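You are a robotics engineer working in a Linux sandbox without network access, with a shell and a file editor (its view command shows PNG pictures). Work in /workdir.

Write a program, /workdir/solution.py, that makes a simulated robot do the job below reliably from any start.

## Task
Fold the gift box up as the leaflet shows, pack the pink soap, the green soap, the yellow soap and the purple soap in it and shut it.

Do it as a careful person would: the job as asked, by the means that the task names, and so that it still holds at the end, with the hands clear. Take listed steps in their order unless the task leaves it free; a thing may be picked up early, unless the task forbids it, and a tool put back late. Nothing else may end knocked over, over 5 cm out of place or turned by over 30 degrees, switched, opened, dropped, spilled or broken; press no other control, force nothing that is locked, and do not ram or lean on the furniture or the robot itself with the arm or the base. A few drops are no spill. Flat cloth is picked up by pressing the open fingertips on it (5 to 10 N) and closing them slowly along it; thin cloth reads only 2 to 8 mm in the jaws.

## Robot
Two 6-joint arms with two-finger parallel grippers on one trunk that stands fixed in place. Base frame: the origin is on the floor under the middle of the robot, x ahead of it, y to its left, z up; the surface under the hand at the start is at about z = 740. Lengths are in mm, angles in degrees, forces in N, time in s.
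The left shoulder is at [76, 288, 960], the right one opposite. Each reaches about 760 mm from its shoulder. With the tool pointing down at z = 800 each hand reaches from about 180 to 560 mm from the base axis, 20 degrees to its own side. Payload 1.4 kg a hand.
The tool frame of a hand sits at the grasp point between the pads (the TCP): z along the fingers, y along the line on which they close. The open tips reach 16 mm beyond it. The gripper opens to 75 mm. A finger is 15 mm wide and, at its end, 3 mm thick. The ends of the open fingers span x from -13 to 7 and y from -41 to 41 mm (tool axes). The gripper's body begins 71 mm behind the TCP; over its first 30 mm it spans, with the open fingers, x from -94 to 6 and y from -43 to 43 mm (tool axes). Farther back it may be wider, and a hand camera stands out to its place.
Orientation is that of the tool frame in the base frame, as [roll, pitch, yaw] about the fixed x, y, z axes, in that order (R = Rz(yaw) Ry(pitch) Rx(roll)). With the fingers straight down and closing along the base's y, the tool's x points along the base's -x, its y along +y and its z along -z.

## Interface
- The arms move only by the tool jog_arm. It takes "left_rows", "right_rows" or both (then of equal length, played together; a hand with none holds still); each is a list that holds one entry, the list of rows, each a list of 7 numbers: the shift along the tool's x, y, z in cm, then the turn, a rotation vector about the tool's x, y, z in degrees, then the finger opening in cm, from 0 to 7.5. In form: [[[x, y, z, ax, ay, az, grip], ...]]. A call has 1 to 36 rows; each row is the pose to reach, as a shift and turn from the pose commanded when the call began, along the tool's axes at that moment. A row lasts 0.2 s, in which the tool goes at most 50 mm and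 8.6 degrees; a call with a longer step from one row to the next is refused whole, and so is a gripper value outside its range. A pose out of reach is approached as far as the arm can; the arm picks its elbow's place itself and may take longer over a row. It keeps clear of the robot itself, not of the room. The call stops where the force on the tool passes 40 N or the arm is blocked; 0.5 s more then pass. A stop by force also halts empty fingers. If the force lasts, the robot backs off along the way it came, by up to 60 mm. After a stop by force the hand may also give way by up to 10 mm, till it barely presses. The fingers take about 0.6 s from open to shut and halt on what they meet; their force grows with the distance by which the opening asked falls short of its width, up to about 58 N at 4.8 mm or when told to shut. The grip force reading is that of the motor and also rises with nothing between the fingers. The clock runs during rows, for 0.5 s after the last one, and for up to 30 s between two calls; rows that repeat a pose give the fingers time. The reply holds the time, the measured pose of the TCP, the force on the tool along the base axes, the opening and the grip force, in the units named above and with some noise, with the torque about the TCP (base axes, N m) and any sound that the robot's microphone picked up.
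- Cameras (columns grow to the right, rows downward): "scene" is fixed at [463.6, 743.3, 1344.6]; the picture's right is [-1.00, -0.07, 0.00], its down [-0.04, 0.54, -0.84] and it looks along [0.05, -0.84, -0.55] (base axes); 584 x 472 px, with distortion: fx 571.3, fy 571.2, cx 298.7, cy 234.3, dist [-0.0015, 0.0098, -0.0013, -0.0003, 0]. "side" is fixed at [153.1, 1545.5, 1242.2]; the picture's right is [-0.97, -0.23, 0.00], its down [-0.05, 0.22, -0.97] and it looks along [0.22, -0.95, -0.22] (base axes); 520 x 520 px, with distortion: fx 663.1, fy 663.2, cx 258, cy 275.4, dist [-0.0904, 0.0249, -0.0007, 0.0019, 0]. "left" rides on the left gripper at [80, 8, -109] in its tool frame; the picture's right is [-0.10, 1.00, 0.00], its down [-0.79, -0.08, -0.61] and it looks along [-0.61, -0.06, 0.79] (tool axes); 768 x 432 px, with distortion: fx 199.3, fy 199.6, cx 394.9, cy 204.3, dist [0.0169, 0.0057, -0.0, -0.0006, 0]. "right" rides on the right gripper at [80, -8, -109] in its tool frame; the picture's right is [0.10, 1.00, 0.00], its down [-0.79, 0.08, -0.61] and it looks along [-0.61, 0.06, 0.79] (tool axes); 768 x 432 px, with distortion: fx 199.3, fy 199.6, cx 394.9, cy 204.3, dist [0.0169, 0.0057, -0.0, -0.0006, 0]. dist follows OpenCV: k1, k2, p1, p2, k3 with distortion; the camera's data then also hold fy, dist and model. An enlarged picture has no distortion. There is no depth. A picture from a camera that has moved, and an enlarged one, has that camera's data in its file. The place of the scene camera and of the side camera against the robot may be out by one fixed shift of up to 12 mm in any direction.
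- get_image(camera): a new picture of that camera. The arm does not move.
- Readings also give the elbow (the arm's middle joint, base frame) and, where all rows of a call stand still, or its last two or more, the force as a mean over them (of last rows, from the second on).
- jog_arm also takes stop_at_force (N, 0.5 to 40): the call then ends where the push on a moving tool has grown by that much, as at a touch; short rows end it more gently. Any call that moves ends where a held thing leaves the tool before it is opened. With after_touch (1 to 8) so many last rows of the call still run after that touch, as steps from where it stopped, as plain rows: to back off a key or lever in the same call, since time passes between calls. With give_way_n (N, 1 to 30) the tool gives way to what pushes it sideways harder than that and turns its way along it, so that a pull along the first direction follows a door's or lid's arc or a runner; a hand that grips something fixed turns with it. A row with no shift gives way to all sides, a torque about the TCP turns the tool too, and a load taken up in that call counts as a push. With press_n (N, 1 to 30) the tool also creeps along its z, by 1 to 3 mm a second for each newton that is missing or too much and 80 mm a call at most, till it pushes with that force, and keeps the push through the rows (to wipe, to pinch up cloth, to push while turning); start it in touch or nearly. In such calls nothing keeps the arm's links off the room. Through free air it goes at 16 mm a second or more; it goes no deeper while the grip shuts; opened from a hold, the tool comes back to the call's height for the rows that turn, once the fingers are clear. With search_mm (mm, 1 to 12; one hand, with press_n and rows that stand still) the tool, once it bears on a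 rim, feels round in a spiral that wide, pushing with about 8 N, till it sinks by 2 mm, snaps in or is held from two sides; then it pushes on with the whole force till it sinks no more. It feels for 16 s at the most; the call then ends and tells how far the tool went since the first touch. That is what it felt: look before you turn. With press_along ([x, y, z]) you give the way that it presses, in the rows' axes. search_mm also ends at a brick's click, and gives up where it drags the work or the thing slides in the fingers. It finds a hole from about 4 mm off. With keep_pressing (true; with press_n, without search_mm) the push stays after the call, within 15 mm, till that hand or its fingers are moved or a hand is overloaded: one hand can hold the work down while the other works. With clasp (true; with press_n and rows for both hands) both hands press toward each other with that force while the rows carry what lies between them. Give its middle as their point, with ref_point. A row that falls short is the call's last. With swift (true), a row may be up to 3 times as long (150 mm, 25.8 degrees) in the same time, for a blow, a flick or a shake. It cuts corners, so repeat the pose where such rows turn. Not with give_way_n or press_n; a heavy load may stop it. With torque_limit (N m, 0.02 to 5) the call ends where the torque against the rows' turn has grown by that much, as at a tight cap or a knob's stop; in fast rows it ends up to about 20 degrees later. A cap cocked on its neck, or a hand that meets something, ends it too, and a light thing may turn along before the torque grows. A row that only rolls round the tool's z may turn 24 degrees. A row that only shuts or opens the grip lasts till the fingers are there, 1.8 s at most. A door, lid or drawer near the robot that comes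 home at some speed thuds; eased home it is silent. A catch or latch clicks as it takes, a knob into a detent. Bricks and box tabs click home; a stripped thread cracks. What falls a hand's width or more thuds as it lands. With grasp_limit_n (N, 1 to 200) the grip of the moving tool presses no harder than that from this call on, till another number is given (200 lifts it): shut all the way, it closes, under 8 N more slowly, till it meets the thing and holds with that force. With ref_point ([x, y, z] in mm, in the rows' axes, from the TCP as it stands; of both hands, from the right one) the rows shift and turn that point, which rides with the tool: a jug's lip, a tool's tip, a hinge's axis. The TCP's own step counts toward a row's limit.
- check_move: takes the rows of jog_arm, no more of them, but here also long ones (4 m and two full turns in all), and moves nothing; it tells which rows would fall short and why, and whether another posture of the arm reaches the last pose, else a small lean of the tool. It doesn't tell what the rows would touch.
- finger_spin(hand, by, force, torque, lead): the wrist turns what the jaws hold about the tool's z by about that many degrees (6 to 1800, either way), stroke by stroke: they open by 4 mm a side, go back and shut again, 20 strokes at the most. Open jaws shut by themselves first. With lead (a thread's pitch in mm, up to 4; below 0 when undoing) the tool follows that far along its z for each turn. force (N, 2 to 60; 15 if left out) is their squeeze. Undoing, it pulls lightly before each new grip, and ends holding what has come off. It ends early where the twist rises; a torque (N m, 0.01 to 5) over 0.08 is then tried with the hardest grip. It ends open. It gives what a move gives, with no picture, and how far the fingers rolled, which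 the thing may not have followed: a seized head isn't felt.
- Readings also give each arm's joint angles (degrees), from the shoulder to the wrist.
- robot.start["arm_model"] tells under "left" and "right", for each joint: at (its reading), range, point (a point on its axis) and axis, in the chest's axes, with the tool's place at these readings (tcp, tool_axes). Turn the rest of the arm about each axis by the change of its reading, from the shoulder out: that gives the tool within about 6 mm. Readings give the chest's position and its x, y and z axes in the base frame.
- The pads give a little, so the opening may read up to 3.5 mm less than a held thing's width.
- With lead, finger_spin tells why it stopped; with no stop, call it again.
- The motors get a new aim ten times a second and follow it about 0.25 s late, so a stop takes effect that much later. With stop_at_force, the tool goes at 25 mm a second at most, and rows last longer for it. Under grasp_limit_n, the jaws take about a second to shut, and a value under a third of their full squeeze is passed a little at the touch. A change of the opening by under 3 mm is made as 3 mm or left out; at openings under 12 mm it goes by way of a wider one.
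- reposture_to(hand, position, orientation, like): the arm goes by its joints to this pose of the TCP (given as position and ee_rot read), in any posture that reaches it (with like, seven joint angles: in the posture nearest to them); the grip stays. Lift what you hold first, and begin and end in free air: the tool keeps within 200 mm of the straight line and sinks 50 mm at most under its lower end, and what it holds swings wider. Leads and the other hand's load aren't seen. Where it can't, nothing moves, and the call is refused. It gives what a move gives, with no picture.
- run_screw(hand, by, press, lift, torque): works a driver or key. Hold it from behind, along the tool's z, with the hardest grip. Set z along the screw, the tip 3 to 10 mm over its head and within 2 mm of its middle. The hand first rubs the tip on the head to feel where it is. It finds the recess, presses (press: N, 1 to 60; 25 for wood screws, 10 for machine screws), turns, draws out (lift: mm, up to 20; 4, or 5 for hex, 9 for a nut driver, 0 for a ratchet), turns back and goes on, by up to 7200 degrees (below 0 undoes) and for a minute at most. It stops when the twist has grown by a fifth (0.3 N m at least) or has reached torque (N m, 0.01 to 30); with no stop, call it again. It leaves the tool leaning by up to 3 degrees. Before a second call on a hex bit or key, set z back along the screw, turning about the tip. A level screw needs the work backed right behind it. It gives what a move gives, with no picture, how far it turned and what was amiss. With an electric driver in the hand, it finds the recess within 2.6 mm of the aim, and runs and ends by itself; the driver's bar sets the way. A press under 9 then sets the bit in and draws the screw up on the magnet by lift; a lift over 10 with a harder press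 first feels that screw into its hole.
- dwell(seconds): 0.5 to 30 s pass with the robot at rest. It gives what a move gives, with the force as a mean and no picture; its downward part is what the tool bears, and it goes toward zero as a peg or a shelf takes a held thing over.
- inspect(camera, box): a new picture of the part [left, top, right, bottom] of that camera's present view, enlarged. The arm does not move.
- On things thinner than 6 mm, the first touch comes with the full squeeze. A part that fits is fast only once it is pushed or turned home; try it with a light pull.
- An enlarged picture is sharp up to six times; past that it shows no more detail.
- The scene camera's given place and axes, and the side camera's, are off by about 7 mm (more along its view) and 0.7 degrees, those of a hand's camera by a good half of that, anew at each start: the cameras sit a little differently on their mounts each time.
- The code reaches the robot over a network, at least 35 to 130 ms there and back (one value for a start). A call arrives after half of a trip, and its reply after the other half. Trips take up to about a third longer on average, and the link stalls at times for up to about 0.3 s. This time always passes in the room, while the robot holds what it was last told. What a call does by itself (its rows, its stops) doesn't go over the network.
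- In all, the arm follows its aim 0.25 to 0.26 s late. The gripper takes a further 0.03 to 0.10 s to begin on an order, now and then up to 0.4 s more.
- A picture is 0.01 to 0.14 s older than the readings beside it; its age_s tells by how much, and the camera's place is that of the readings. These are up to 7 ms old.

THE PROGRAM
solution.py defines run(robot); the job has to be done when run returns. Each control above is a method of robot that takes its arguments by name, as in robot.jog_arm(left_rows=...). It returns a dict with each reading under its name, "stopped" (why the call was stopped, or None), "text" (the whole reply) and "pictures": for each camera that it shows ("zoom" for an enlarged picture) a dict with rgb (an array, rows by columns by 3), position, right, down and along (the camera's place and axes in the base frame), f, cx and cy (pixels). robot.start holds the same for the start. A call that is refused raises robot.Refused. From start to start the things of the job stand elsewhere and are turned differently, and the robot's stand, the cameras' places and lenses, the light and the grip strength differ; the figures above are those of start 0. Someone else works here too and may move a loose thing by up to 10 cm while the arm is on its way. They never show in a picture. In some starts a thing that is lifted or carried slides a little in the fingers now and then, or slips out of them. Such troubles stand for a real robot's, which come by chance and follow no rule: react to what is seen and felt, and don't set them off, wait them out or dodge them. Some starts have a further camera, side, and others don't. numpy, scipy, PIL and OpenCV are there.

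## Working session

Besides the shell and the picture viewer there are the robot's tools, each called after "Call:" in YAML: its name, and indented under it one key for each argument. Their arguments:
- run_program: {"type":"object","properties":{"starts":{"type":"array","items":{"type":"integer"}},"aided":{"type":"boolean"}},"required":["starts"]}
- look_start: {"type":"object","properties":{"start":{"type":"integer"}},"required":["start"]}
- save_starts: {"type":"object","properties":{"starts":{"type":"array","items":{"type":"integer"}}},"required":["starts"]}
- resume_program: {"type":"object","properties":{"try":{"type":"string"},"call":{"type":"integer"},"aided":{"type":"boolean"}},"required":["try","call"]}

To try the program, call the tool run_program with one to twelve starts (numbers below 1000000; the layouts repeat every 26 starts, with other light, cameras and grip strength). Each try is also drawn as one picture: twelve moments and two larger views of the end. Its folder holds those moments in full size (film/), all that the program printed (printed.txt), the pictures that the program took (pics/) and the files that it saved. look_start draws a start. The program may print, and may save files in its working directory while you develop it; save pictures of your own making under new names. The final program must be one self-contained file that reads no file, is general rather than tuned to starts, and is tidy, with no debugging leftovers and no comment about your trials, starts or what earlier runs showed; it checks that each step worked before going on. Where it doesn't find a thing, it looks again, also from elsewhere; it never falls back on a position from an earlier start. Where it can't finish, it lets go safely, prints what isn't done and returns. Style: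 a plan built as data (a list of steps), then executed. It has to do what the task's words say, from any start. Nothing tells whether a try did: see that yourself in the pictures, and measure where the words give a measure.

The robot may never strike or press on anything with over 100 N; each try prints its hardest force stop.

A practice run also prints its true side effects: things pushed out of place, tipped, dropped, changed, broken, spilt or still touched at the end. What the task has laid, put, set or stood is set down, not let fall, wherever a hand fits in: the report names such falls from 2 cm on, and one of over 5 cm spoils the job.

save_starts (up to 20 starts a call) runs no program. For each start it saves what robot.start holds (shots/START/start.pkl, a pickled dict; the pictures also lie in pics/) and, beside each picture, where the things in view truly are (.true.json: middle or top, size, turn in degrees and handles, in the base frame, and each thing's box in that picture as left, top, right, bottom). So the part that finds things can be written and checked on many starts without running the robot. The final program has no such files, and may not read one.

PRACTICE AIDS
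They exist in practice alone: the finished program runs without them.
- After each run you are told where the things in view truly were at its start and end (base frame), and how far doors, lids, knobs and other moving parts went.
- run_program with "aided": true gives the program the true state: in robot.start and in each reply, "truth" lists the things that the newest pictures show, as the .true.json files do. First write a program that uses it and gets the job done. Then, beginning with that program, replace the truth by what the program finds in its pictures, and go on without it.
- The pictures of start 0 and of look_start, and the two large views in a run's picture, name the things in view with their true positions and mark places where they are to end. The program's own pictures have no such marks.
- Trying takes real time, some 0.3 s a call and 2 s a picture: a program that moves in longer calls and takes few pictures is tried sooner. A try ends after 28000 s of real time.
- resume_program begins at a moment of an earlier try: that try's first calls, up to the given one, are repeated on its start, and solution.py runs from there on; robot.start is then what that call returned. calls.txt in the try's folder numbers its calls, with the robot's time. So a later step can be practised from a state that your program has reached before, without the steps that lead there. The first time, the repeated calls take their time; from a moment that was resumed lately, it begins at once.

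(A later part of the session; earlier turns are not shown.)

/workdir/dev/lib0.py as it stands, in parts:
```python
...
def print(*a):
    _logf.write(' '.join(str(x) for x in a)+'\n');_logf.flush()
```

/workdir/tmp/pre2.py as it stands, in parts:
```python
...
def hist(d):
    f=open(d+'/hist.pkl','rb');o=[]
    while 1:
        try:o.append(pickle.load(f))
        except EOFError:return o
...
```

```bash
cd /workdir && sed -n 330,700p src/h_folding.py
```

```text
            back = [touching(*self.spot(work.box, angle), axes) for angle in np.linspace(self.over, 80, 8)]
            sweeper.follow(*back, above(back[-1], 50))
            work.box = work.box.bent({self.name: 0.66 * (self.over - 25)})
        if nudge := self.nudge(work.box, axes):
            near, upright = nudge
            sweeper.follow(above(near, 30), near)
            sweeper.follow(upright, upright, step=6)
            dev.note('nudged', sweeper, (self.name, self.side))  #D
            sweeper.follow(near, above(near, 30))
            work.box = work.box.bent({self.side: 79.0})
        holder.let_go(holder.way.aims[0].gap)


def roll_folds(wall, curl):
    top = min(max(curl / 2, curl - 11), 90)
    return {'front wall': wall, 'wall top': top, 'inner wall': curl - top}


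def raising(x, closing, tilt, wall, off=0.0):
    """Closed fingers that push the front wall up to an angle by the far end of its card."""
    axes = leaning(-90, np.interp(wall, [20, 60], [40, 30]), closing, tilt)
    push = 0 if off else np.interp(wall, [70, 80, 91], [2.5, 3, 5.5])
    return touching(roll_folds(wall, 4 if off else 22), 'inner wall', (x, -144), axes, push, off)


def front_options(box, aims_of, offsets, lift):
    """The ways of a hand at the front wall, offset toward a side, and of one that holds that."""
    options = []
    for side in ('left side', 'right side'):
        ways = []
        for x, (closing, tilt) in itertools.product(offsets, TILTS):
            detail = x * sign_of(side), closing, tilt
            ways.append(Way(0.1 * abs(tilt) + 0.05 * abs(x), aims_of(*detail), detail))
        options.append((ways, side_ways(box, side, (22, 6), (-30, -15, 0),
                                        lambda grip: [above(grip, lift), grip.but(force=-20 * UP)])))
    return options


class FrontWall(Step):
    """Raise the front wall.

    The hand behind lifts the box by a side, so that the other can get a fingertip under
    the card, and then holds it down.
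    """
    loose = [[{'front wall': wall, 'wall top': top, 'inner wall': inner}
              for wall in np.arange(2, 91, 8.0)
              for top, inner in ((3, 3), (25, 10), (50, 12), (55, 38), (46, 62), (80, 99), (90, 89))
              if wall > 85 or top + inner < 160]]

    def __str__(self):
        return 'raise the front wall'

    def done(self, work):
        return work.box.angles['front wall'] > 35

    @staticmethod
    def under(x, closing, tilt):
        low = leaning(-90, 40, closing, tilt)
        return [Aim(vec(x, -183, 10), low), Aim(vec(x, -153, 9), low), Aim(vec(x, -149, 14), low, force=Y + UP)]

    def options(self, work):
        def aims(*detail):
            low = self.under(*detail)[0]
            return [above(low, 40), low, raising(*detail, 50), raising(*detail, 91)]

        return front_options(work.box, aims, (15, 45), 38)

    def act(self, work, lifter, holder):
        detail = lifter.way.detail
        under = self.under(*detail)
        grip = take_side(work, holder)
        holder.follow(above(grip, 38))
        lifter.follow(*under[:2])
        lifter.follow_with(holder, [grip, grip.but(force=-20 * UP)], under[2], step=8)
        dev.note('under', lifter, ROLLED)  #D
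        lifter.follow(*(raising(*detail, wall) for wall in range(21, 92, 10)), step=8)
        work.wait(2)
        dev.note('up', lifter, ROLLED)  #D
        back = [raising(*detail, wall, off) for wall, off in ((80, 1), (65, 1), (48, 8))]
        lifter.follow(*back, back[-1].shifted(-25 * Y))
        holder.let_go()
        work.box = work.box.bent({'front wall': 50.0, 'wall top': 2.0, 'inner wall': 2.0})


@dataclass(frozen=True)
class Roll(Step):
    """Roll the end of the front wall in over the ears, while the other hand holds a side.

    At the end the roll is squeezed and the hand rocked toward the lid, which drags the
    inner wall down and its tabs into their slots.
    """
    loose = FrontWall.loose

    def __str__(self):
        return 'roll the front wall over the ears'

    def done(self, work):
        hopeful = work.clicks or work.tries[Lock()] < work.tries[self]
        return hopeful and is_rolled(work.box)

    def righting(self, box, x, closing, tilt):
        """The aims that stand the wall upright and bring its end level, by how curled that is."""
        wall = min(box.angles['front wall'], 70)
        if curl_of(box) < 70:
            near = raising(x, closing, tilt, wall, 12)
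            pushes = [raising(x, closing, tilt, wall + (91 - wall) * part) for part in np.linspace(0, 1, 5)]
            pushes[:2] = [aim.but(force=aim.force * part) for aim, part in zip(pushes, (0.2, 0.6))]
            curling = self.curling(x, closing, tilt)[:3]
            return [aim.but(gap=curling[0].gap, at=curling[0].at)
                    for aim in (near.shifted(-12 * Y), near, *pushes)] + curling
        low = np.clip(48 * cos_sin(wall)[1] - 6, 8, 30)
        return [Aim(vec(x, y, z), leaning(-90, lean, closing, tilt), gap,
                    TIP - Y * cos_sin(closing)[1] * gap / 2, push * Y)
                for y, z, lean, gap, push in (
                    (-122, low + 45, 38, 75, 0), (-122, low, 38, 75, 0), (-104, low, 38, 75, 0),
                    (-88, 30, 38, 75, 2), (-75, 37, 38, 75, 3), (-63, 41, 38, 75, 5),
                    (-63, 41, 38, 45, 5), (-63, 37, 25, 42, 5))]

    def curling(self, x, closing, tilt):
        """The aims that roll the card in with the inner finger, while the outer backs the wall."""
        aims = []
        for curl, lean, spare, push in ((40, 30, 15, 7), (65, 28, 15, 7), (90, 25, 18, 7), (105, 20, 6, 7),
                                        (120, 15, 0, 7), (135, 10, -3, 7), (150, 5, -3, 0)):
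            turn, origin = panel_frame(roll_folds(90, curl), 'inner wall')
            point = origin + turn @ vec(x, np.interp(curl, [40, 90], [-143, -146]), -CARD / 2)
            gap = 45 if curl < 80 else (point[1] + 63) / cos_sin(lean)[0]
            tip = TIP + Y * cos_sin(closing)[1] * (gap + max(0, spare)) / 2
            aims.append(Aim(point, leaning(-90, lean, closing, tilt), gap + spare, tip,
                            push * (turn[:, 2] if curl <= 100 else -UP)))
        return aims

    @staticmethod
    def squeezing(x, closing, tilt, lean, press=0.0, torque=0.0):
        """The roll between the fingers, with the hand rocked toward the lid."""
        return Aim(vec(x, -58.3 - 0.18 * lean, 28), leaning(90, lean, closing, tilt),
                   force=-UP * press, torque=-X * torque)

    def options(self, work):
        def aims(*detail):
            first = self.righting(work.box, *detail)
            return [*first[:2], first[-4], first[-3], first[-1], self.curling(*detail)[5],
                    self.squeezing(*detail, 9, 16, 1.5)]

        return front_options(work.box, aims, (0, -25), 0)

    def act(self, work, roller, holder):
        holder.follow(take_side(work, holder).but(force=-20 * UP))
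        roller.follow(*self.righting(work.box, *roller.way.detail), step=8)
        dev.tab('90', roller)  #D
        if norm(roller.arm.actual().point - roller.arm.aim.point) > 22:
            raise Setback('the finger has slipped off the card')
        with suppress(Slip):
            roller.follow(*self.curling(*roller.way.detail)[3:], step=4, grasp_limit_n=25)
        dev.tab('curled', roller)  #D
        shut = False
        for _ in range(6):
            shut = self.squeeze(roller, 0 if shut else 8) and self.rock(work, roller)
            if work.clicks >= 2:
                break
        roller.follow(above(self.squeezing(*roller.way.detail, 0).but(gap=28), 45), grasp_limit_n=200)
        dev.tab('out', roller)  #D
        holder.let_go()
        work.box = work.box.bent({'front wall': 90.0, 'wall top': 80.0, 'inner wall': 99.0})

    def squeeze(self, hand, lean):
        """Shut the roll, with an upward pull that lifts its tabs over the base. Tells if it shut."""
        aims = [self.squeezing(*hand.way.detail, lean * part, -2).shifted(-4 * UP) for part in (1, 0.5, 0, 0, 0)]
        with suppress(Slip):
            hand.follow(aims[0].unloaded().but(gap=26).shifted(Y * lean / 2), step=4)
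        with suppress(Slip):
            hand.follow(*aims[1:], grasp_limit_n=200)
        dev.tab('shut', hand)  #D
        if not 6 < hand.arm.gap < 30:
            raise Setback('the roll is not between the fingers')
        return hand.arm.gap < 12

    def rock(self, work, hand):
        """Rock the squeezed roll toward the lid; then open the fingers and stand them upright."""
        def squeezing(*values):
            return self.squeezing(*hand.way.detail, *values)

        frame = hand.frame
        hand.tie(squeezing(0))
        hand.follow(squeezing(0, 16))
        torque = 0.3 + 0.062 * np.clip(TABLE + RIM - hand.arm.actual().point[2], 12, 30)
        for lean in (6, 9, 12):
            rocked = squeezing(lean, 16, torque)
            hand.follow(rocked, rocked, turn=2)
            dev.tab('rocked %d' % lean, hand)  #D
            if work.clicks >= 2:
                break
        hand.follow(rocked.but(force=ZERO))
        hand.follow(*[rocked.but(force=ZERO, torque=rocked.torque * part, gap=28) for part in (1, 0.7, 0)])
        dev.tab('opened', hand)  #D
        hand.frame = frame
        hand.follow(squeezing(0).but(gap=28))
        return True


@dataclass(frozen=True)
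class Lock(Step):
    """Press the roll home; both of its tabs must have clicked into their slots."""
    loose = Roll.loose

    def __str__(self):
        return 'click the tabs into their slots'

    def done(self, work):
        wanted = 2 if work.tries[self] < 3 else 1
        return work.tries[self] and work.clicks >= wanted and Roll().done(work)

    def options(self, work):
        x = (0, 45, -45)[work.tries[self] % 3] if work.clicks else 0
        tips = [standing(vec(x, -57, RIM), leaning(toward, lean, closing), 26)
                for closing in (0, 180) for toward, lean in ((90, 5), (0, 10), (180, 10), (-90, 10))]
        return [([Way(0, [above(tip, 25), tip], (tip,)) for tip in tips],)] if Roll().done(work) else []

    def act(self, work, hand):
        tip, = hand.way.detail
        hand.press(tip)
        work.wait(1)
        dev.tab('pressed', hand)  #D
        hand.let_go(0)
        work.box = work.box.bent({'wall top': 88.0, 'inner wall': 91.0})


class BackWall(Step):
    """Raise the back wall.

    The hand in front tips the box by its front wall, so that the other can get a
    fingertip under the lid, and then holds it down.
    """
    loose = [[{'back wall': wall, 'lid': lid} for wall in np.arange(1, 62, 6.0) for lid in np.arange(1, 62, 6.0)]]

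    def __str__(self):
        return 'raise the back wall'

    def done(self, work):
        return work.box.angles['back wall'] > 30

    @staticmethod
    def grips(closing, tilt):
        """The front wall held as the box lies, and with the box tipped forward."""
        grip = front_grip(0, closing, tilt)
        pivot, turn = -63 * Y, rot(14 * X)
        return grip, grip.placed(pivot - turn @ pivot + 3 * UP, turn)

    @staticmethod
    def strokes(box, closing, tilt):
        """The aims that go under the lid, and those that raise it, ever nearer to its crease."""
        low = leaning(90, 40, closing, tilt)
        under = [Aim(vec(0, 250, 10), low), Aim(vec(0, 206, 10), low),
                 Aim(vec(0, 203, 16), low, force=UP - Y)]
        up = []
        for wall in np.linspace(14, 86, 7):
            lid = min(9 + wall / 12 + 1.3 * box.angles['lid'], 75)
            out, push = (np.interp(wall + lid, [23, 50, 79, 102], values)
                         for values in ([92, 80, 42, 26], [1.5, 2, 2.5, 3.5]))
            up.append(touching({'back wall': wall, 'lid': lid}, 'lid', (0, 109.6 + out), low, push))
        return under, up

    def options(self, work):
        holds, lifts = [], []
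        for detail in TILTS:
            (grip, tipped), (under, up) = self.grips(*detail), self.strokes(work.box, *detail)
            aims = [grip.but(gap=35).drawn_back(50), grip.but(force=-10 * UP), tipped]
            holds.append(Way(0.2 * abs(detail[1]), aims, detail))
            aims = [above(under[0], 70).shifted(25 * Y), up[3], under[0], up[-1]]
            lifts.append(Way(0.2 * abs(detail[1]), aims, detail))
        return [(holds, lifts)]

    def act(self, work, holder, lifter):
        grip, tipped = self.grips(*holder.way.detail)
        under, up = self.strokes(work.box, *lifter.way.detail)
        holder.grasp(grip)
        holder.follow(tipped)
        lifter.follow(under[0].shifted(25 * Y), *under[:2])
        lifter.follow_with(holder, [grip, grip.but(force=-10 * UP)], under[2], step=8)
        lifter.follow(*up, step=8)
        work.wait(3)
        dev.note('up', lifter, LIDDED)  #D
        lifter.follow(up[-2].unloaded(), up[-3].unloaded(), up[-3].unloaded().shifted(90 * Y), step=10)
        holder.let_go()
        work.box = work.box.bent({'back wall': 45.0, 'lid': 10.0})


class Shut(Step):
    """Bring the lid over, tuck its flap in behind the front wall and press it home.

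    The hand in front first holds the box and then pushes on the flap. The hand behind
    ends with both fingertips on the lid, the rear one holding the box down.
    """
    loose = [[{'back wall': wall, 'lid': lid, 'flap': 86.0 if wall + lid > 160 else 62.0}
              for wall in np.arange(38, 91, 10.0) for lid in np.arange(4, 95, 8.0)]]
    WALL, SPAN = 87, 62.0

    def __str__(self):
        return 'shut the lid'

    def done(self, work):
        return work.box.angles['back wall'] + work.box.angles['lid'] > 175

    def raised(self, slope):
        return {'back wall': self.WALL, 'lid': 180 - self.WALL - slope}

    def tucking(self, closing, tilt):
        """The aim that holds the box, and those that push the flap in as the lid sinks."""
        axes = leaning(-90, 45, closing, tilt)
        pushes = [touching({**self.raised(slope), 'flap': flap}, 'flap', (0, 222.6 + out), axes, push, off)
                  for slope, flap, out, push, off in (
                      (28, 57, 26, 0, 12), (28, 60, 26, 0.5, 0), (28, 80, 26, 3, 0),
                      (27, 103, 27, 5.5, 0), (21, 101, 25, 5.8, 0), (14, 99, 21, 6.5, 0))]
        return Aim(vec(0, -58, RIM + 1), axes, force=2 * Y - 12 * UP), pushes

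    def astride(self, closing, tilt, slope, pull, press, push):
        """Both tips on the lid: the rear one pulls and presses, the other pushes on the lid."""
        turn, origin = panel_frame(self.raised(slope), 'lid')
        tip = TIP + Y * cos_sin(closing)[1] * (self.SPAN / 2 + 1.2)
        return Aim(origin + turn @ vec(0, 118.2, -CARD / 2), leaning(90, slope, closing, tilt),
                   self.SPAN, tip, turn[:, 2] * push - Y * pull - UP * press,
                   np.cross(turn[:, 1] * (self.SPAN + 2.4), turn[:, 2] * push) / 1000)

    def swinging(self, box, closing, tilt):
        """The aims that swing the lid over the box with one tip, and set the other on it."""
        aims = []
        for wall, lid, lean, push, off in (
                (min(45, box.angles['back wall']), 8, 60, 0, 15), (55, 14, 56, 1, 0),
                (70, 24, 48, 1.7, 0), (82, 36, 40, 2, 0), (87, 50, 32, 2.3, 0), (87, 64, 26, 2.5, 0)):
            turn, origin = panel_frame({'back wall': wall, 'lid': lid}, 'lid')
            tip = TIP - Y * cos_sin(closing)[1] * (self.SPAN / 2 + 1.2)
            aims.append(Aim(origin + turn @ vec(0, 120.6 + self.SPAN, -CARD / 2 - off),
                            leaning(90, lean, closing, tilt), self.SPAN, tip, push * turn[:, 2]))
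        return [aims[0].shifted(30 * Y), *aims,
                self.astride(closing, tilt, 28, 0, 3, 2), self.astride(closing, tilt, 28, 0, 9, 1)]

    def options(self, work):
        tucks, swings = [], []
        for detail in TILTS:
            (hold, pushes), aims = self.tucking(*detail), self.swinging(work.box, *detail)
            tucks.append(Way(0.2 * abs(detail[1]), [above(hold, 25), hold, pushes[0], pushes[3]], detail))
            aims = [*aims[:2], aims[4], aims[-1], self.astride(*detail, 0, 0, 4, 7)]
            if abs(detail[1]) <= 10:
                swings.append(Way(0.5 * abs(detail[1]), aims, detail))
        return [(tucks, swings)]

    def act(self, work, tucker, closer):
        def astride(*values):
            return self.astride(*closer.way.detail, *values)

        hold, pushes = self.tucking(*tucker.way.detail)
        tucker.press(hold)
        closer.follow(*self.swinging(work.box, *closer.way.detail), step=8)
        dev.note('swung', closer, LIDDED)  #D
        tucker.follow(hold.unloaded(), hold.unloaded().shifted(vec(0, -35, 2)),
                      pushes[0].shifted(vec(0, -25, -5)), pushes[0])
        for push, slope in zip(pushes[1:], (28, 28, 27, 21, 14)):
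            tucker.follow_with(closer, [astride(slope, 0.6 * push.force[1], 9, 1.5)], push, step=5)
            dev.note('push', tucker, LIDDED)  #D
        away = [pushes[-1].unloaded().shifted(shift) for shift in (vec(0, -4, 1), vec(0, -50, 30))]
        tucker.follow_with(closer, [astride(13, 0, 9, 3)] * 2, *away, step=8)
        dev.note('out', closer, LIDDED)  #D
        closer.follow(astride(6, 0, 6, 5), astride(0, 0, 4, 7), step=4, turn=2)
        work.wait(3)
        dev.note('home', closer, LIDDED)  #D
        closer.let_go(self.SPAN)
        work.box = work.box.bent({'back wall': 88.0, 'lid': 92.0, 'flap': 86.0})
```

```bash
cd /workdir && ls runs/070_start83 | head -20; ls runs/070_start83/pics | tail -20; ls dev; cat dev/head.py 2>/dev/null | head -150
```

```text
calls.txt
film
film.png
hist.pkl
log.txt
looks.pkl
mark_0.pkl
mark_1.pkl
mark_2.pkl
mark_3.pkl
mark_4.pkl
mark_5.pkl
mark_6.pkl
mark_7.pkl
mark_8.pkl
mark_9.pkl
pics
printed.txt
solution.py
v001.pkl
974_zoom.json
974_zoom.png
975_zoom.json
975_zoom.png
976_zoom.json
976_zoom.png
977_zoom.json
977_zoom.png
979_zoom.json
979_zoom.png
980_zoom.json
980_zoom.png
981_zoom.json
981_zoom.png
990_zoom.json
990_zoom.png
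991_zoom.json
991_zoom.png
992_zoom.json
992_zoom.png
box.py
e1.py
e10.py
e11.py
e2.py
e3.py
e4.py
e5.py
e6.py
e7.py
e8.py
e9.py
flatfit.py
head.py
kin.py
lib0.py
mo.py
mock.py
ops.py
prim.py
probe.py
shut4.py
tail.py
tru.py
two.py
x1.py
x2.py
x3.py
x4.py
import pickle, time as _time, zlib, base64, builtins, numpy as np
SH={'front wall':'front','wall top':'top','inner wall':'inner','back wall':'back','right side':'s+','left side':'s-','right front ear':'fe+','left front ear':'fe-','right back ear':'be+','left back ear':'be-','right wing':'w+','left wing':'w-','lid':'lid','flap':'flap'}
class Dev:
    def __init__(s): s.f=open('log.txt','w');s.truth=[];s.n=0;s.clock=0;s.t0=_time.time();s.A={};s.P=None;s.tilt=0;s.fit=None;s.fresh=set();s.cheat=False
    def log(s,*a):
        with np.printoptions(suppress=True,precision=1,linewidth=250):
            s.f.write('%4.0f '%s.clock+' '.join('%.1f'%x if isinstance(x,float) else str(x) for x in a)+'\n');s.f.flush()
    def truth_pose(s): return np.zeros(3) if s.P is None else s.P
    def take(s,truth):
        TN={'lid flap':'flap','right lid wing':'right wing','left lid wing':'left wing'}
        for t in truth or []:
            if 'now' in t and t['name'].startswith('gift'): n=TN.get(t['name'][9:],t['name'][9:]);s.A[n]=t['now'];s.fresh.add(n)
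            if t['name']=='gift box': s.P=np.array([*t['centre'][:2],t['yaw']]);s.tilt=t['tilt'];s.fresh.add('P')
        if truth: s.truth=truth
    def reply(s,body,r):
        s.clock=r['clock'];s.fresh=set();s.take(r.get('truth'))
        for ln in r['text'].split('\n'):
            if not ln.startswith(('clock','left_','right_','stops so far','chest','left joints','right joints','truth')): s.log('    TEXT',ln)
        with open('hist.pkl','ab') as f: pickle.dump(dict(r={k:v for k,v in r.items() if k!='pictures'},arms=[dict(command=a.command,joints=a.joints,heading=a.heading,aim=dict(a.aim.__dict__),actual=dict(a.actual().__dict__)) for a in body.arms]),f)
    def view(s,job,view,arm,pic,balls):
        import cv2
        s.n+=1;view.number=s.n
        pickle.dump(dict(name=arm.name if arm else 'scene',pic={**pic,'rgb':cv2.imencode('.jpg',pic['rgb'],[cv2.IMWRITE_JPEG_QUALITY,98,cv2.IMWRITE_JPEG_SAMPLING_FACTOR,0x111111])[1]},eye=view.eye,axes=view.axes,balls=balls,slack=view.slack[[0,3]],clock=s.clock),open('v%03d.pkl'%s.n,'wb'))
    def angles(s,A,only=None): return ' '.join('%s=%.0f'%(SH[n],a) for n,a in A.items() if n in SH and (n in only if only is not None else abs(a)>1.5))
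    def looked(s,job,box,sure,views,loose):
        err='';loose=[n for f in loose for n in f[0]]
        if s.P is not None:
            s.take(job.robot.dwell(seconds=.5).get('truth'));s.clock+=0
            d=box.pose-s.P;d[2]=(d[2]+180)%360-180
            err='err %s '%d.round(1)+' '.join('%s:%.0f'%(SH[n],s.A[n]) for n in SH if n in s.fresh and abs(s.A[n]-box.angles[n])>3.5)
        s.log('  look' if sure else '  UNSURE',[getattr(v,'number',0) for v in views],s.fit,box.pose,s.angles(box.angles,loose),err)
        with open('looks.pkl','ab') as f: pickle.dump(dict(n=[getattr(v,'number',0) for v in views],before=(job.box.pose,job.box.angles),after=(box.pose,box.angles),loose=loose,sure=sure,P=s.P,A={n:a for n,a in s.A.items() if n in s.fresh},clock=s.clock),f)
    def note(s,tag,hand,only=()):
        a=hand.arm;o,B=hand.frame;x=a.actual();f=lambda v:'[%.0f %.0f %.0f]'%tuple(B.T@v)
        s.log('    '+tag,a.name[0],'lag',f(a.aim.point-x.point),'F',f(a.push),'g %.1f'%a.gap,'tip',f(x.tcp+x.axes@TIP-o),'z',f(x.axes[:,2]*57.3),s.angles({n:v for n,v in s.A.items() if n in s.fresh},only),'tilt %s'%s.tilt if s.tilt else '')
    def tab(s,tag,h):
        A=s.A
        if 'inner wall' in A:
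            R,o=panel_frame(A,'inner wall');tag+=' %.1f %.1f %.1f tab %.1f %.1f'%(A['front wall'],A['wall top'],A['inner wall'],*(o+R@vec(0,-166.5,0))[1:])
        s.note(tag,h,())
    def peak(s,*a): pass
    def true_soaps(s): return np.array([t['centre']+[t['tilt']] for t in s.truth if t['name']=='soap']).reshape(-1,4)
    def spotted(s,job,found):
        if found: s.log('    spotted',*['%s %s'%(c[:2],job.packed[c].round() if c in job.packed else p[:2].round()) for c,p in found.items()])
    def soap(s,tag,job,arm,colour=None):
        x=arm.actual(TIP);T=s.true_soaps();o=''
        if len(T) and s.P is not None:
            T=T-np.r_[s.P[:2]-job.box.pose[:2],0,0];t=T[norm(T[:,:2]-x.point[:2]).argmin()];o='soap-tip %s z %.0f tilt %.0f'%((t[:2]-x.point[:2]).round(),t[2],t[3])
        s.log('    '+tag,'lag',arm.aim.point-x.point,'z %.1f'%x.point[2],'F',arm.push.round(),'g %.1f'%arm.gap,'tilt %.0f'%np.degrees(np.arccos(-x.axes[2,2])),o)
    def save(s,n,x): pickle.dump(x,open(n+'.pkl','wb'))
    def mark(s,job,name): marker(job,name)
    def step(s,job,step): s.log('==',step if type(step).__name__!='Slide' else 'slide to %s'%step.poses[-1].round(),job.box.pose,'real %.0f'%(_time.time()-s.t0))
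ROLLED=('front wall','wall top','inner wall','left side','right side','left front ear','right front ear');LIDDED=('back wall','lid','flap','left wing','right wing')
dev=Dev()
```

```bash
cd /workdir && cat > tmp/backw.py <<'E'
import pickle,glob,sys,numpy as np
def load(p):
    out=[]
    with open(p,'rb') as f:
        while True:
            try: out.append(pickle.load(f))
            except EOFError: return out
for d in sorted(glob.glob('runs/06[6-9]_start*')+glob.glob('runs/07*_start*')):
    try: L=load(d+'/looks.pkl')
    except Exception as e: continue
    seq=[(int(l['clock']),round(l['A']['back wall']),round(l['A'].get('lid',99)),round(l['after'][1]['back wall']),round(l['after'][1]['lid'])) for l in L if 'back wall' in l['A'] and l['after'][1]['back wall']>0]
    last=None;o=[]
    for s in seq:
        if last is None or abs(s[1]-last[1])>1 or abs(s[3]-last[3])>4: o.append('%d:%d,%d(%d,%d)'%s);last=s
    print(d[5:],' '.join(o))
E
python3 tmp/backw.py
```

```text
066_start24 1167:43,99(45,-3)
066_start26 1147:43,99(44,-2)
066_start35 1106:44,99(44,1)
066_start39 1160:44,99(43,2)
066_start43 1043:44,99(44,0)
066_start48 
067_start27 1116:44,99(45,0)
067_start28 1213:43,99(42,1)
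067_start29 1004:44,1(43,1) 1251:88,96(90,95)
067_start30 1381:44,99(45,-1)
067_start32 1102:43,99(43,1)
067_start48 1167:43,99(43,1)
068_start33 1225:43,0(43,1) 1491:88,94(90,91)
068_start34 1044:44,1(44,1) 1255:88,99(88,95)
068_start36 999:44,99(44,1)
068_start40 1133:44,1(45,0)
068_start41 1141:44,99(44,1)
068_start45 
069_start46 1132:44,99(44,2)
069_start47 1154:44,99(44,1)
069_start51 1086:42,99(44,-1)
069_start57 1059:43,99(43,1)
069_start63 
069_start64 1173:43,1(43,0) 1442:88,99(88,95)
069_start65 1185:44,99(44,2)
069_start68 1072:43,0(43,1) 1260:88,94(88,94)
069_start70 1088:43,99(43,1)
069_start71 1235:44,99(44,3)
070_start59 1095:44,1(44,1)
070_start75 1101:44,99(43,2) 1539:87,99(90,87)
070_start83 1054:44,1(43,2) 1187:34,99(35,12) 1423:27,-2(31,8) 1455:23,-2(31,8) 1463:23,-2(36,9) 1473:23,99(24,18) 1564:19,-2(33,11) 1596:13,-2(23,5) 1605:13,99(98,81)
070_start89 1173:42,99(41,3)
070_start90 1163:44,99(43,1) 1457:88,99(89,94)
070_start91 1257:44,99(44,0)
```

View /workdir/runs/070_start83/film.png

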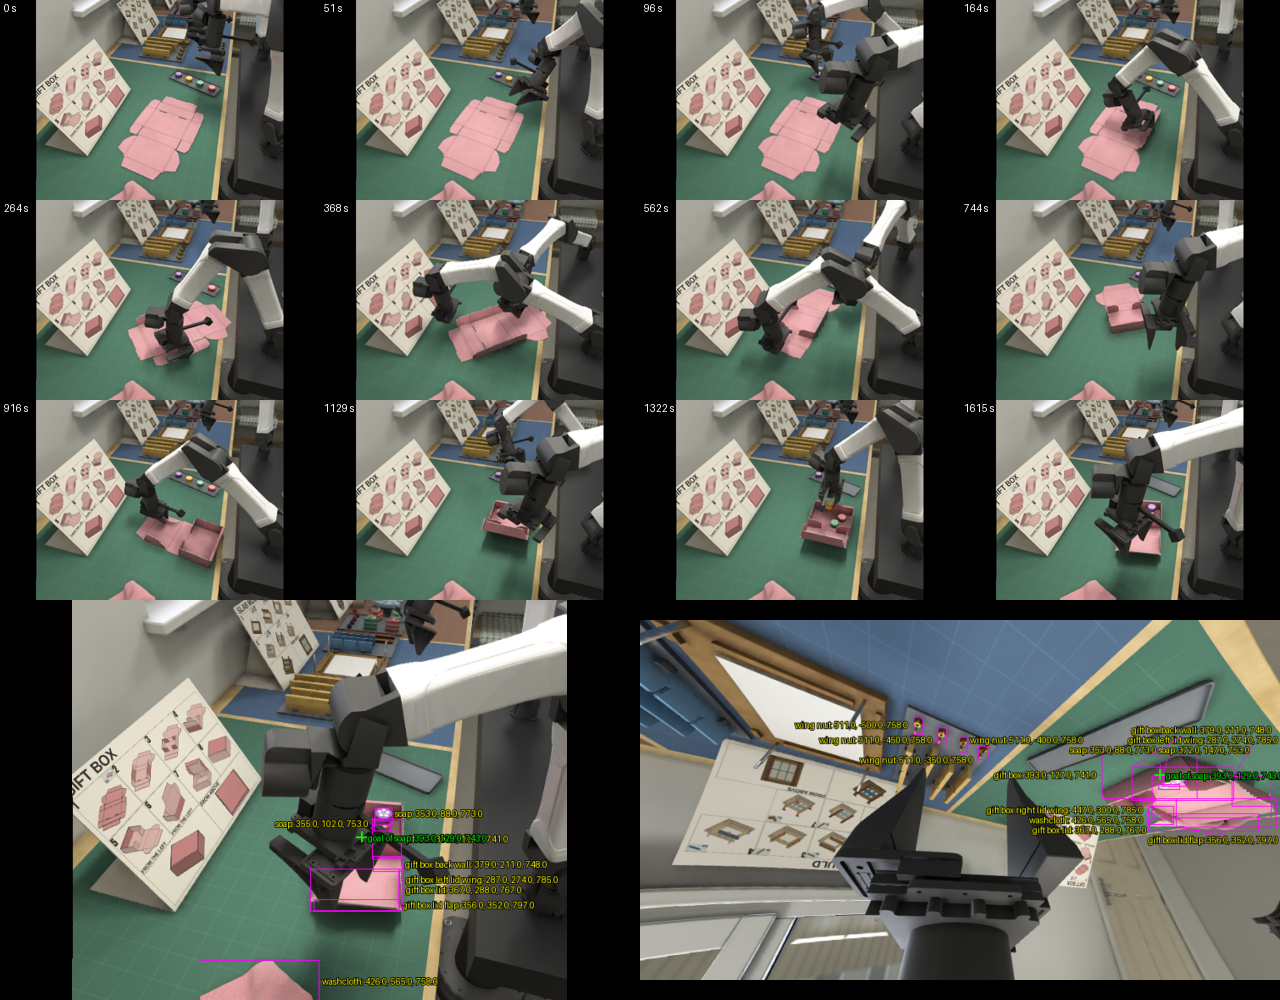

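```bash
cd /workdir && for d in runs/06[6-9]_start* runs/070_start*; do grep -n "held thing left" $d/log.txt | grep TEXT | while IFS=: read n rest; do t=$(echo $rest | awk '{print $1}'); if [ $t -gt 950 ]; then echo "== $d"; sed -n "$((n-4)),$((n+6))p" $d/log.txt | cut -c1-200; fi; done; done
```

```text
== runs/067_start29
1145     spotted pu [ 465. -154.]
1147     settled right 0 [1.3 0.2 1. ]
1148     round lag [-0.7 -0.4 -0.8] z 751.3 F [-0.  1. -1.] g 58.6 tilt 21 soap-tip [-3. -2.] z 754 tilt 0
1151     gripped lag [-0.4  0.4  2.1] z 748.4 F [-1.  0. -0.] g 37.1 tilt 21 soap-tip [-1.  0.] z 754 tilt 0
1153     TEXT stopped in row 5 (right hand): the held thing left the tool; the commanded pose is now the measured one
1153 SETBACK the arm stopped (stopped in row 5 (right hand): the held thing left the tool; the commanded pose is now the measured one)
1162   look [401, 402, 403] 749 0.80 [] [366.9 157.6 359.5]  err [1.9 1.6 0.5] 
1162     spotted pu [ 467. -154.]
1162 == pack the purple soap [366.9 157.6 359.5] real 1988
1162     spotted pu [ 467. -154.]
1169     spotted pu [ 468. -153.]
== runs/069_start64
1219     settled right 2 [2.6 3.1 2.5]
1220     round lag [0.8 0.  0.4] z 750.1 F [-0.  0. -1.] g 58.0 tilt 21 soap-tip [-6.  3.] z 754 tilt 0
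1223     gripped lag [1.2 0.8 1.7] z 748.8 F [ 0. -1. -0.] g 37.2 tilt 21 soap-tip [-6.  3.] z 754 tilt 0
1225   way right [] cost 0.1 rating [12.]
1228     TEXT stopped in row 9 (right hand): the held thing left the tool; the commanded pose is now the measured one
1228 SETBACK the arm stopped (stopped in row 9 (right hand): the held thing left the tool; the commanded pose is now the measured one)
1236   look [295, 296, 297] 1045 0.78 [] [381.9 113.1   7.5]  err [-10.1   6.1   0.5] 
1236     spotted gr [337. -27.] pu [446. -33.] ye [387. -66.]
1236 == pack the green soap [381.9 113.1   7.5] real 1850
1236     spotted gr [337. -27.]
1244     spotted pi [-43. -15.] pu [444. -34.]
== runs/069_start64
1332     settled right 0 [ 0.7 -0.2  0.2]
1332     round lag [-1.9  0.2 -1. ] z 751.5 F [ 2.  1. -1.] g 58.0 tilt 21 soap-tip [-6.  1.] z 754 tilt 0
1336     gripped lag [-0.3  1.1  2.4] z 748.1 F [-1. -1. -0.] g 37.2 tilt 21 soap-tip [-5.  2.] z 754 tilt 0
1337   way right [] cost 1.1 rating [12.]
1340     TEXT stopped in row 5 (right hand): the held thing left the tool; the commanded pose is now the measured one
1340 SETBACK the arm stopped (stopped in row 5 (right hand): the held thing left the tool; the commanded pose is now the measured one)
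1348   look [362, 363, 364] 1065 0.79 [] [382.1 112.6   7.5]  err [-9.9  5.6  0.5] 
1348     spotted pu [441. -20.]
1348 == pack the purple soap [382.1 112.6   7.5] real 1997
1348     spotted pu [441. -20.]
1356     spotted pu [439. -23.]
== runs/069_start71
1192     settled right 1 [-0.1  0.2 -0.6]
1193     round lag [0.9 0.2 0.6] z 749.9 F [ 0.  1. -0.] g 58.0 tilt 21 soap-tip [-0.  5.] z 754 tilt 0
1196     gripped lag [0.5 0.7 1.5] z 749.0 F [ 0. -0. -1.] g 37.2 tilt 21 soap-tip [-0.  5.] z 754 tilt 0
1198   way right [] cost 0.1 rating [12.]
1201     TEXT stopped in row 11 (right hand): the held thing left the tool; the commanded pose is now the measured one
1201 SETBACK the arm stopped (stopped in row 11 (right hand): the held thing left the tool; the commanded pose is now the measured one)
1208   look [336, 337, 338] 758 0.68 [] [449.9  22.1  18.9]  err [-0.1  1.1 -0.1] 
1208     spotted gr [ 446. -190.]
1208     spotted pi [ 369. -135.] gr [ 446. -190.]
1208 == pack the pink soap [449.9  22.1  18.9] real 1834
1208     spotted pi [ 369. -135.] gr [ 446. -190.]
== runs/070_start59
1265     settled right 2 [ 0.3 -0.  -0.2]
1266     round lag [ 2.6  0.5 -0.5] z 751.0 F [-1.  0. -1.] g 57.4 tilt 21 soap-tip [-3.  4.] z 754 tilt 0
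1269     gripped lag [3.2 1.3 1.4] z 749.1 F [ 0.  0. -0.] g 37.0 tilt 21 soap-tip [-6.  4.] z 754 tilt 0
1271   way right [] cost 2.0 rating [11.1]
1273     TEXT stopped in row 5 (right hand): the held thing left the tool; the commanded pose is now the measured one
1273 SETBACK the arm stopped (stopped in row 5 (right hand): the held thing left the tool; the commanded pose is now the measured one)
1280   look [378, 379, 380] 1036 0.86 [] [370.9 158.4   1.1]  err [5.9 3.4 1.1] w-:91
1280     spotted pu [ 346. -192.]
1280 == pack the purple soap [370.9 158.4   1.1] real 2322
1280     spotted pu [ 346. -192.]
1287     spotted pu [ 347. -195.]
```

```bash
cd /workdir && awk '$1>=1054 && $1<=1200' runs/070_start83/log.txt | cut -c1-220; echo; awk '$1>=1300' runs/070_start59/log.txt | cut -c1-220 | head -40
```

```text
1054   look [206, 207, 208] 691 0.83 [143] [344.3 135.2 358.4] back=43 lid=2 err [ 0.3 -1.8 -0.6] 
1057 MARK 8 front=79 top=105 inner=83 back=43 lid=2 flap=55 s+=89 s-=89 fe+=76 fe-=74 be+=92 be-=89 w+=92 w-=93
1057     spotted pu [ 472. -182.] gr [ 345. -133.] ye [ 409. -158.]
1057     spotted gr [ 345. -134.] pi [ 282. -109.]
1057 == pack the pink soap [344.3 135.2 358.4] real 1804
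1057     spotted pi [ 282. -109.]
1067     spotted pi [ 280. -106.]
1068     settled right 0 [-1.2 -0.7 -0.4]
1070     round lag [1.9 0.9 1.1] z 749.4 F [ 0.  0. -1.] g 58.4 tilt 21 soap-tip [5. 0.] z 754 tilt 0
1073     gripped lag [3.7 2.1 2.7] z 747.8 F [-0.  1.  0.] g 37.2 tilt 21 soap-tip [4. 0.] z 754 tilt 0
1074   way right [] cost 0.1 rating [12.]
1077   look [237, 238, 239] 634 0.85 [] [344.4 133.8 358.6]  err [ 0.4 -3.2 -0.4] top:92 fe+:90 fe-:90
1081     settled right 1 [-0.3 -0.6  1.7]
1087 DROP pink [ 52.6 -27.1  76.6] [array([ 52., -26.,  13.,   0.])]
1087 SETBACK dropped on purpose
1095   look [240, 241, 242] 667 0.85 [] [344.6 134.6 358.4]  err [ 0.6 -2.4 -0.6] 
1095     spotted gr [ 345. -134.]
1095     spotted pu [ 472. -183.] gr [ 345. -134.] ye [ 409. -159.]
1095     spotted pu [ 472. -183.]
1095     spotted pu [ 473. -183.]
1095     spotted pu [ 472. -183.]
1112     spotted gr [ 343. -132.]
1112     spotted pu [ 471. -182.] gr [ 344. -132.]
1112     spotted pu [ 471. -182.]
1112     spotted pu [ 471. -183.]
1112     spotted pu [ 471. -182.]
1127     spotted gr [ 343. -134.]
1127     spotted pu [ 470. -184.] gr [ 343. -134.] ye [ 407. -159.]
1127     spotted pu [ 470. -184.]
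1127     spotted pu [ 470. -184.]
1127     spotted pu [ 471. -182.]
1143     spotted gr [ 343. -131.]
1143     spotted pu [ 471. -182.] gr [ 343. -131.]
1143     spotted pu [ 471. -182.]
1143     spotted pu [ 471. -182.]
1143     spotted pu [ 471. -182.]
1164     spotted gr [ 345. -135.]
1164     spotted gr [ 345. -135.] pu [ 472. -184.] ye [ 409. -159.]
1164     spotted pi [ 52. -27.]
1164 == pack the pink soap [344.6 134.6 358.4] real 2124
1164     spotted pi [ 52. -27.]
1172     spotted pi [ 52. -25.]
1178     settled left 2 [ 1.9 -0.6  0.2]
1179     round lag [-0.2  0.8 -1.1] z 751.6 F [-0. -0. -1.] g 52.1 tilt 42 soap-tip [0. 0.] z 753 tilt 0
1182     gripped lag [-0.   0.4 -0.1] z 750.6 F [-0. -1. -1.] g 37.2 tilt 42 soap-tip [ 3. -0.] z 753 tilt 0
1183   way left [] cost 2.1 rating [12.]
1187   look [445, 446, 447] 688 0.63 [] [344.9 133.1 358.6]  err [ 0.9 -3.9 -0.4] top:92 inner:87 fe+:90 fe-:90
1191     settled left 1 [-0.4 -0.4  0.9]
1194     lowered lag [ 1.2  0.7 -4.9] z 752.7 F [-0. -0. -4.] g 37.2 tilt 28 soap-tip [-1. -2.] z 754 tilt 4
1198     set lag [ 0.3  1.7 -1.7] z 826.7 F [-1. -0.  3.] g 48.1 tilt 28 soap-tip [-2. -1.] z 753 tilt 0
1198   look [448, 449, 450] 724 0.65 [] [344.7 133.8 358.7]  err [ 0.7 -3.2 -0.3] top:92 inner:87 fe+:90 fe-:90
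1198     spotted pi [-42. -21.]
1198 == pack the green soap [344.7 133.8 358.7] real 2188

1302   look [387, 388, 389] 751 0.84 [] [371.3 158.    1.1]  err [6.3 3.  1.1] inner:90 fe+:90
1307     settled right 2 [0.9 0.3 1.3]
1312 DROP purple [-14.1  -3.5  79.1] [array([-42., -16.,  13.,   0.]), array([-17.,  21.,  13.,   0.]), array([-66.,  35.,  13., 180.]), array([ -1., -27.,  22.,  90.])]
1312 SETBACK dropped on purpose
1320   look [390, 391, 392] 1033 0.85 [] [370.9 158.3   1.1]  err [5.9 3.3 1.1] w-:91
1320     spotted ye [-62.  34.] gr [-14.  22.] pi [-42. -16.]
1320     spotted ye [-63.  33.] pi [-42. -16.]
1333     spotted gr [-14.  22.] pi [-42. -16.]
1333     spotted pi [-42. -16.]
1345     spotted gr [-14.  22.] pi [-42. -16.]
1345     spotted pi [-42. -16.]
1354     spotted gr [-14.  22.] pi [-42. -16.] ye [-63.  34.]
1354     spotted pi [-42. -16.] ye [-64.  34.]
1368     spotted ye [-62.  33.] gr [-17.  21.] pi [-42. -17.]
1368     spotted ye [-65.  34.] pi [-42. -17.]
1383     spotted pi [-42. -16.] gr [-15.  21.]
1383     spotted pi [-42. -16.]
1397     spotted ye [-62.  35.] gr [-16.  22.] pi [-43. -14.]
1397     spotted ye [-65.  36.] pi [-43. -14.]
1412     spotted gr [-14.  22.] pi [-42. -16.]
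1412     spotted pi [-42. -16.]
1427     spotted ye [-61.  35.] gr [-16.  22.] pi [-42. -16.]
1427     spotted ye [-61.  35.] pi [-42. -16.]
1439     spotted ye [-61.  35.] gr [-16.  22.] pi [-42. -15.]
1439     spotted ye [-61.  35.] pi [-42. -15.]
1451     spotted gr [-14.  22.] pi [-42. -16.]
1451     spotted pi [-42. -16.]
1466     spotted ye [-62.  33.] gr [-16.  22.] pi [-42. -16.]
1466     spotted ye [-62.  33.] pi [-42. -16.]
1480     spotted gr [-13.  22.] pi [-42. -16.]
1480     spotted pi [-42. -16.]
1494     spotted ye [-62.  36.] gr [-16.  22.] pi [-42. -16.]
1494     spotted ye [-62.  35.] pi [-42. -16.]
1508 STUCK the purple soap is nowhere to be seen Traceback (most recent call last):
  File "solution.py", line 2519, in complete
    attempt(work, step, choice)
    ~~~~~~~^^^^^^^^^^^^^^^^^^^^
  File "solution.py", line 2478, in attempt
    step.act(work, *hands)
    ~~~~~~~~^^^^^^^^^^^^^^
```

```bash
cd /workdir && cat tmp/h.py | head -30; python3 - <<'E'
import pickle
for st in (83,89):
    last=None
    with open(f'runs/070_start{st}/hist.pkl','rb') as f:
        while True:
            try: h=pickle.load(f)
            except EOFError: break
            r=h['r']
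            for t in r.get('truth') or []:
                if t['name']=='gift box back wall' and r['clock']>1000:
                    v=round(t['now'])
                    if v!=last: print(st,round(r['clock']),v,r['left_position'],r['right_position']);last=v
                    lt=r['clock']
E
```

```text
"""h.py run start t0 t1 hand names"""
exec(open('/workdir/tmp/pre2.py').read())
SH={'front wall':'front','wall top':'top','inner wall':'inner','back wall':'back','right side':'s+','left side':'s-','right front ear':'fe+','left front ear':'fe-','right back ear':'be+','left back ear':'be-','right wing':'w+','left wing':'w-','lid':'lid','flap':'flap'}
d=glob.glob(f'/workdir/runs/{sys.argv[1]}_start{sys.argv[2]}')[0];t0,t1=map(float,sys.argv[3:5]);P=None
cal=[l for l in open(d+'/log.txt') if ' err [' in l and float(l.split()[0])<t0+1];off=np.array(cal[-1].split('err [')[1].split(']')[0].split(),float) if cal else ZERO
for h in hist(d):
    r=h['r']
    if not r.get('truth'): continue
    b=truebox(r['truth']);P=b.pose if b.pose is not None else P
    if t0<=r['clock']<=t1:
        o,B=placement(P+off);s='%.1f'%r['clock'];f=lambda v:'[%.0f %.0f %.0f]'%tuple(B.T@v)
        for c in sys.argv[5]:
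            a=h['arms'][c=='r'];n=('left','right')[c=='r'];x=a['actual'];tip=x['point']+x['axes']@(TIP-x['at'])
            s+=f" {c} tip{f(tip-o)} z{f(x['axes'][:,2]*57)} lag{f(a['aim']['point']-x['point'])} F{f(-np.array(r[n+'_ft_force']))} g{r[n+'_finger_gap']:.0f}"
        tl=[t['tilt'] for t in r['truth'] if t['name']=='gift box']
        print(s,'|',' '.join('%s=%.0f'%(SH[n],a) for n,a in b.angles.items() if SH[n] in sys.argv[6:]),P,tl[0] if tl and tl[0] else '','CLICK' if 'click' in r['text'] else '')
83 1005 0 [351.8, 454.2, 985.5] [356.7, 114.7, 915.0]
83 1033 90 [341.8, 206.4, 829.5] [338.4, 87.0, 780.2]
83 1049 44 [345.6, 335.9, 841.4] [359.2, -451.6, 984.7]
83 1179 35 [391.9, 120.7, 761.3] [362.1, -449.8, 986.9]
83 1182 34 [391.7, 121.1, 760.3] [362.1, -449.9, 987.0]
83 1400 20 [346.6, 360.0, 794.4] [362.9, -449.0, 984.8]
83 1424 27 [272.9, 354.4, 970.9] [363.3, -448.8, 983.9]
83 1431 17 [347.1, 366.6, 784.6] [363.3, -448.9, 984.1]
83 1456 23 [273.0, 354.4, 970.1] [361.9, -449.2, 983.6]
83 1482 24 [433.7, 139.5, 782.4] [362.2, -449.5, 984.5]
83 1530 14 [349.3, 331.5, 779.5] [357.3, -452.5, 985.7]
83 1552 19 [346.6, 371.9, 792.6] [426.8, 68.9, 979.6]
83 1572 13 [352.5, 323.5, 779.2] [370.2, -452.5, 958.7]
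83 1615 15 [348.2, 454.0, 975.1] [369.7, -451.4, 961.4]
89 1000 0 [434.2, 275.7, 768.7] [287.6, -531.6, 987.1]
89 1131 90 [425.6, 143.7, 830.2] [419.4, 12.3, 780.3]
89 1146 42 [442.8, 272.9, 844.3] [350.4, -449.0, 986.2]
89 1363 33 [422.6, 145.7, 768.6] [349.5, -449.8, 984.1]
89 1367 28 [421.1, 147.0, 765.4] [349.4, -449.8, 984.1]
89 1368 32 [423.7, 146.4, 821.6] [349.4, -449.8, 984.1]
89 1390 27 [423.5, 146.7, 766.8] [349.2, -449.9, 984.3]
89 1394 23 [421.9, 147.1, 764.7] [349.2, -449.9, 984.3]
89 1395 31 [423.9, 145.6, 819.3] [349.2, -449.9, 984.3]
89 1417 16 [424.0, 148.7, 767.0] [349.0, -450.0, 984.4]
89 1421 15 [423.4, 149.2, 763.2] [349.0, -449.9, 984.4]
89 1423 22 [422.6, 149.8, 817.7] [349.0, -449.9, 984.4]
89 1442 20 [413.8, 143.6, 764.1] [348.9, -450.0, 984.5]
89 1446 22 [414.3, 144.1, 762.3] [348.9, -450.0, 984.5]
89 1468 21 [414.0, 143.0, 764.3] [348.8, -450.0, 984.6]
89 1472 22 [413.0, 143.8, 762.7] [348.8, -450.0, 984.6]
```

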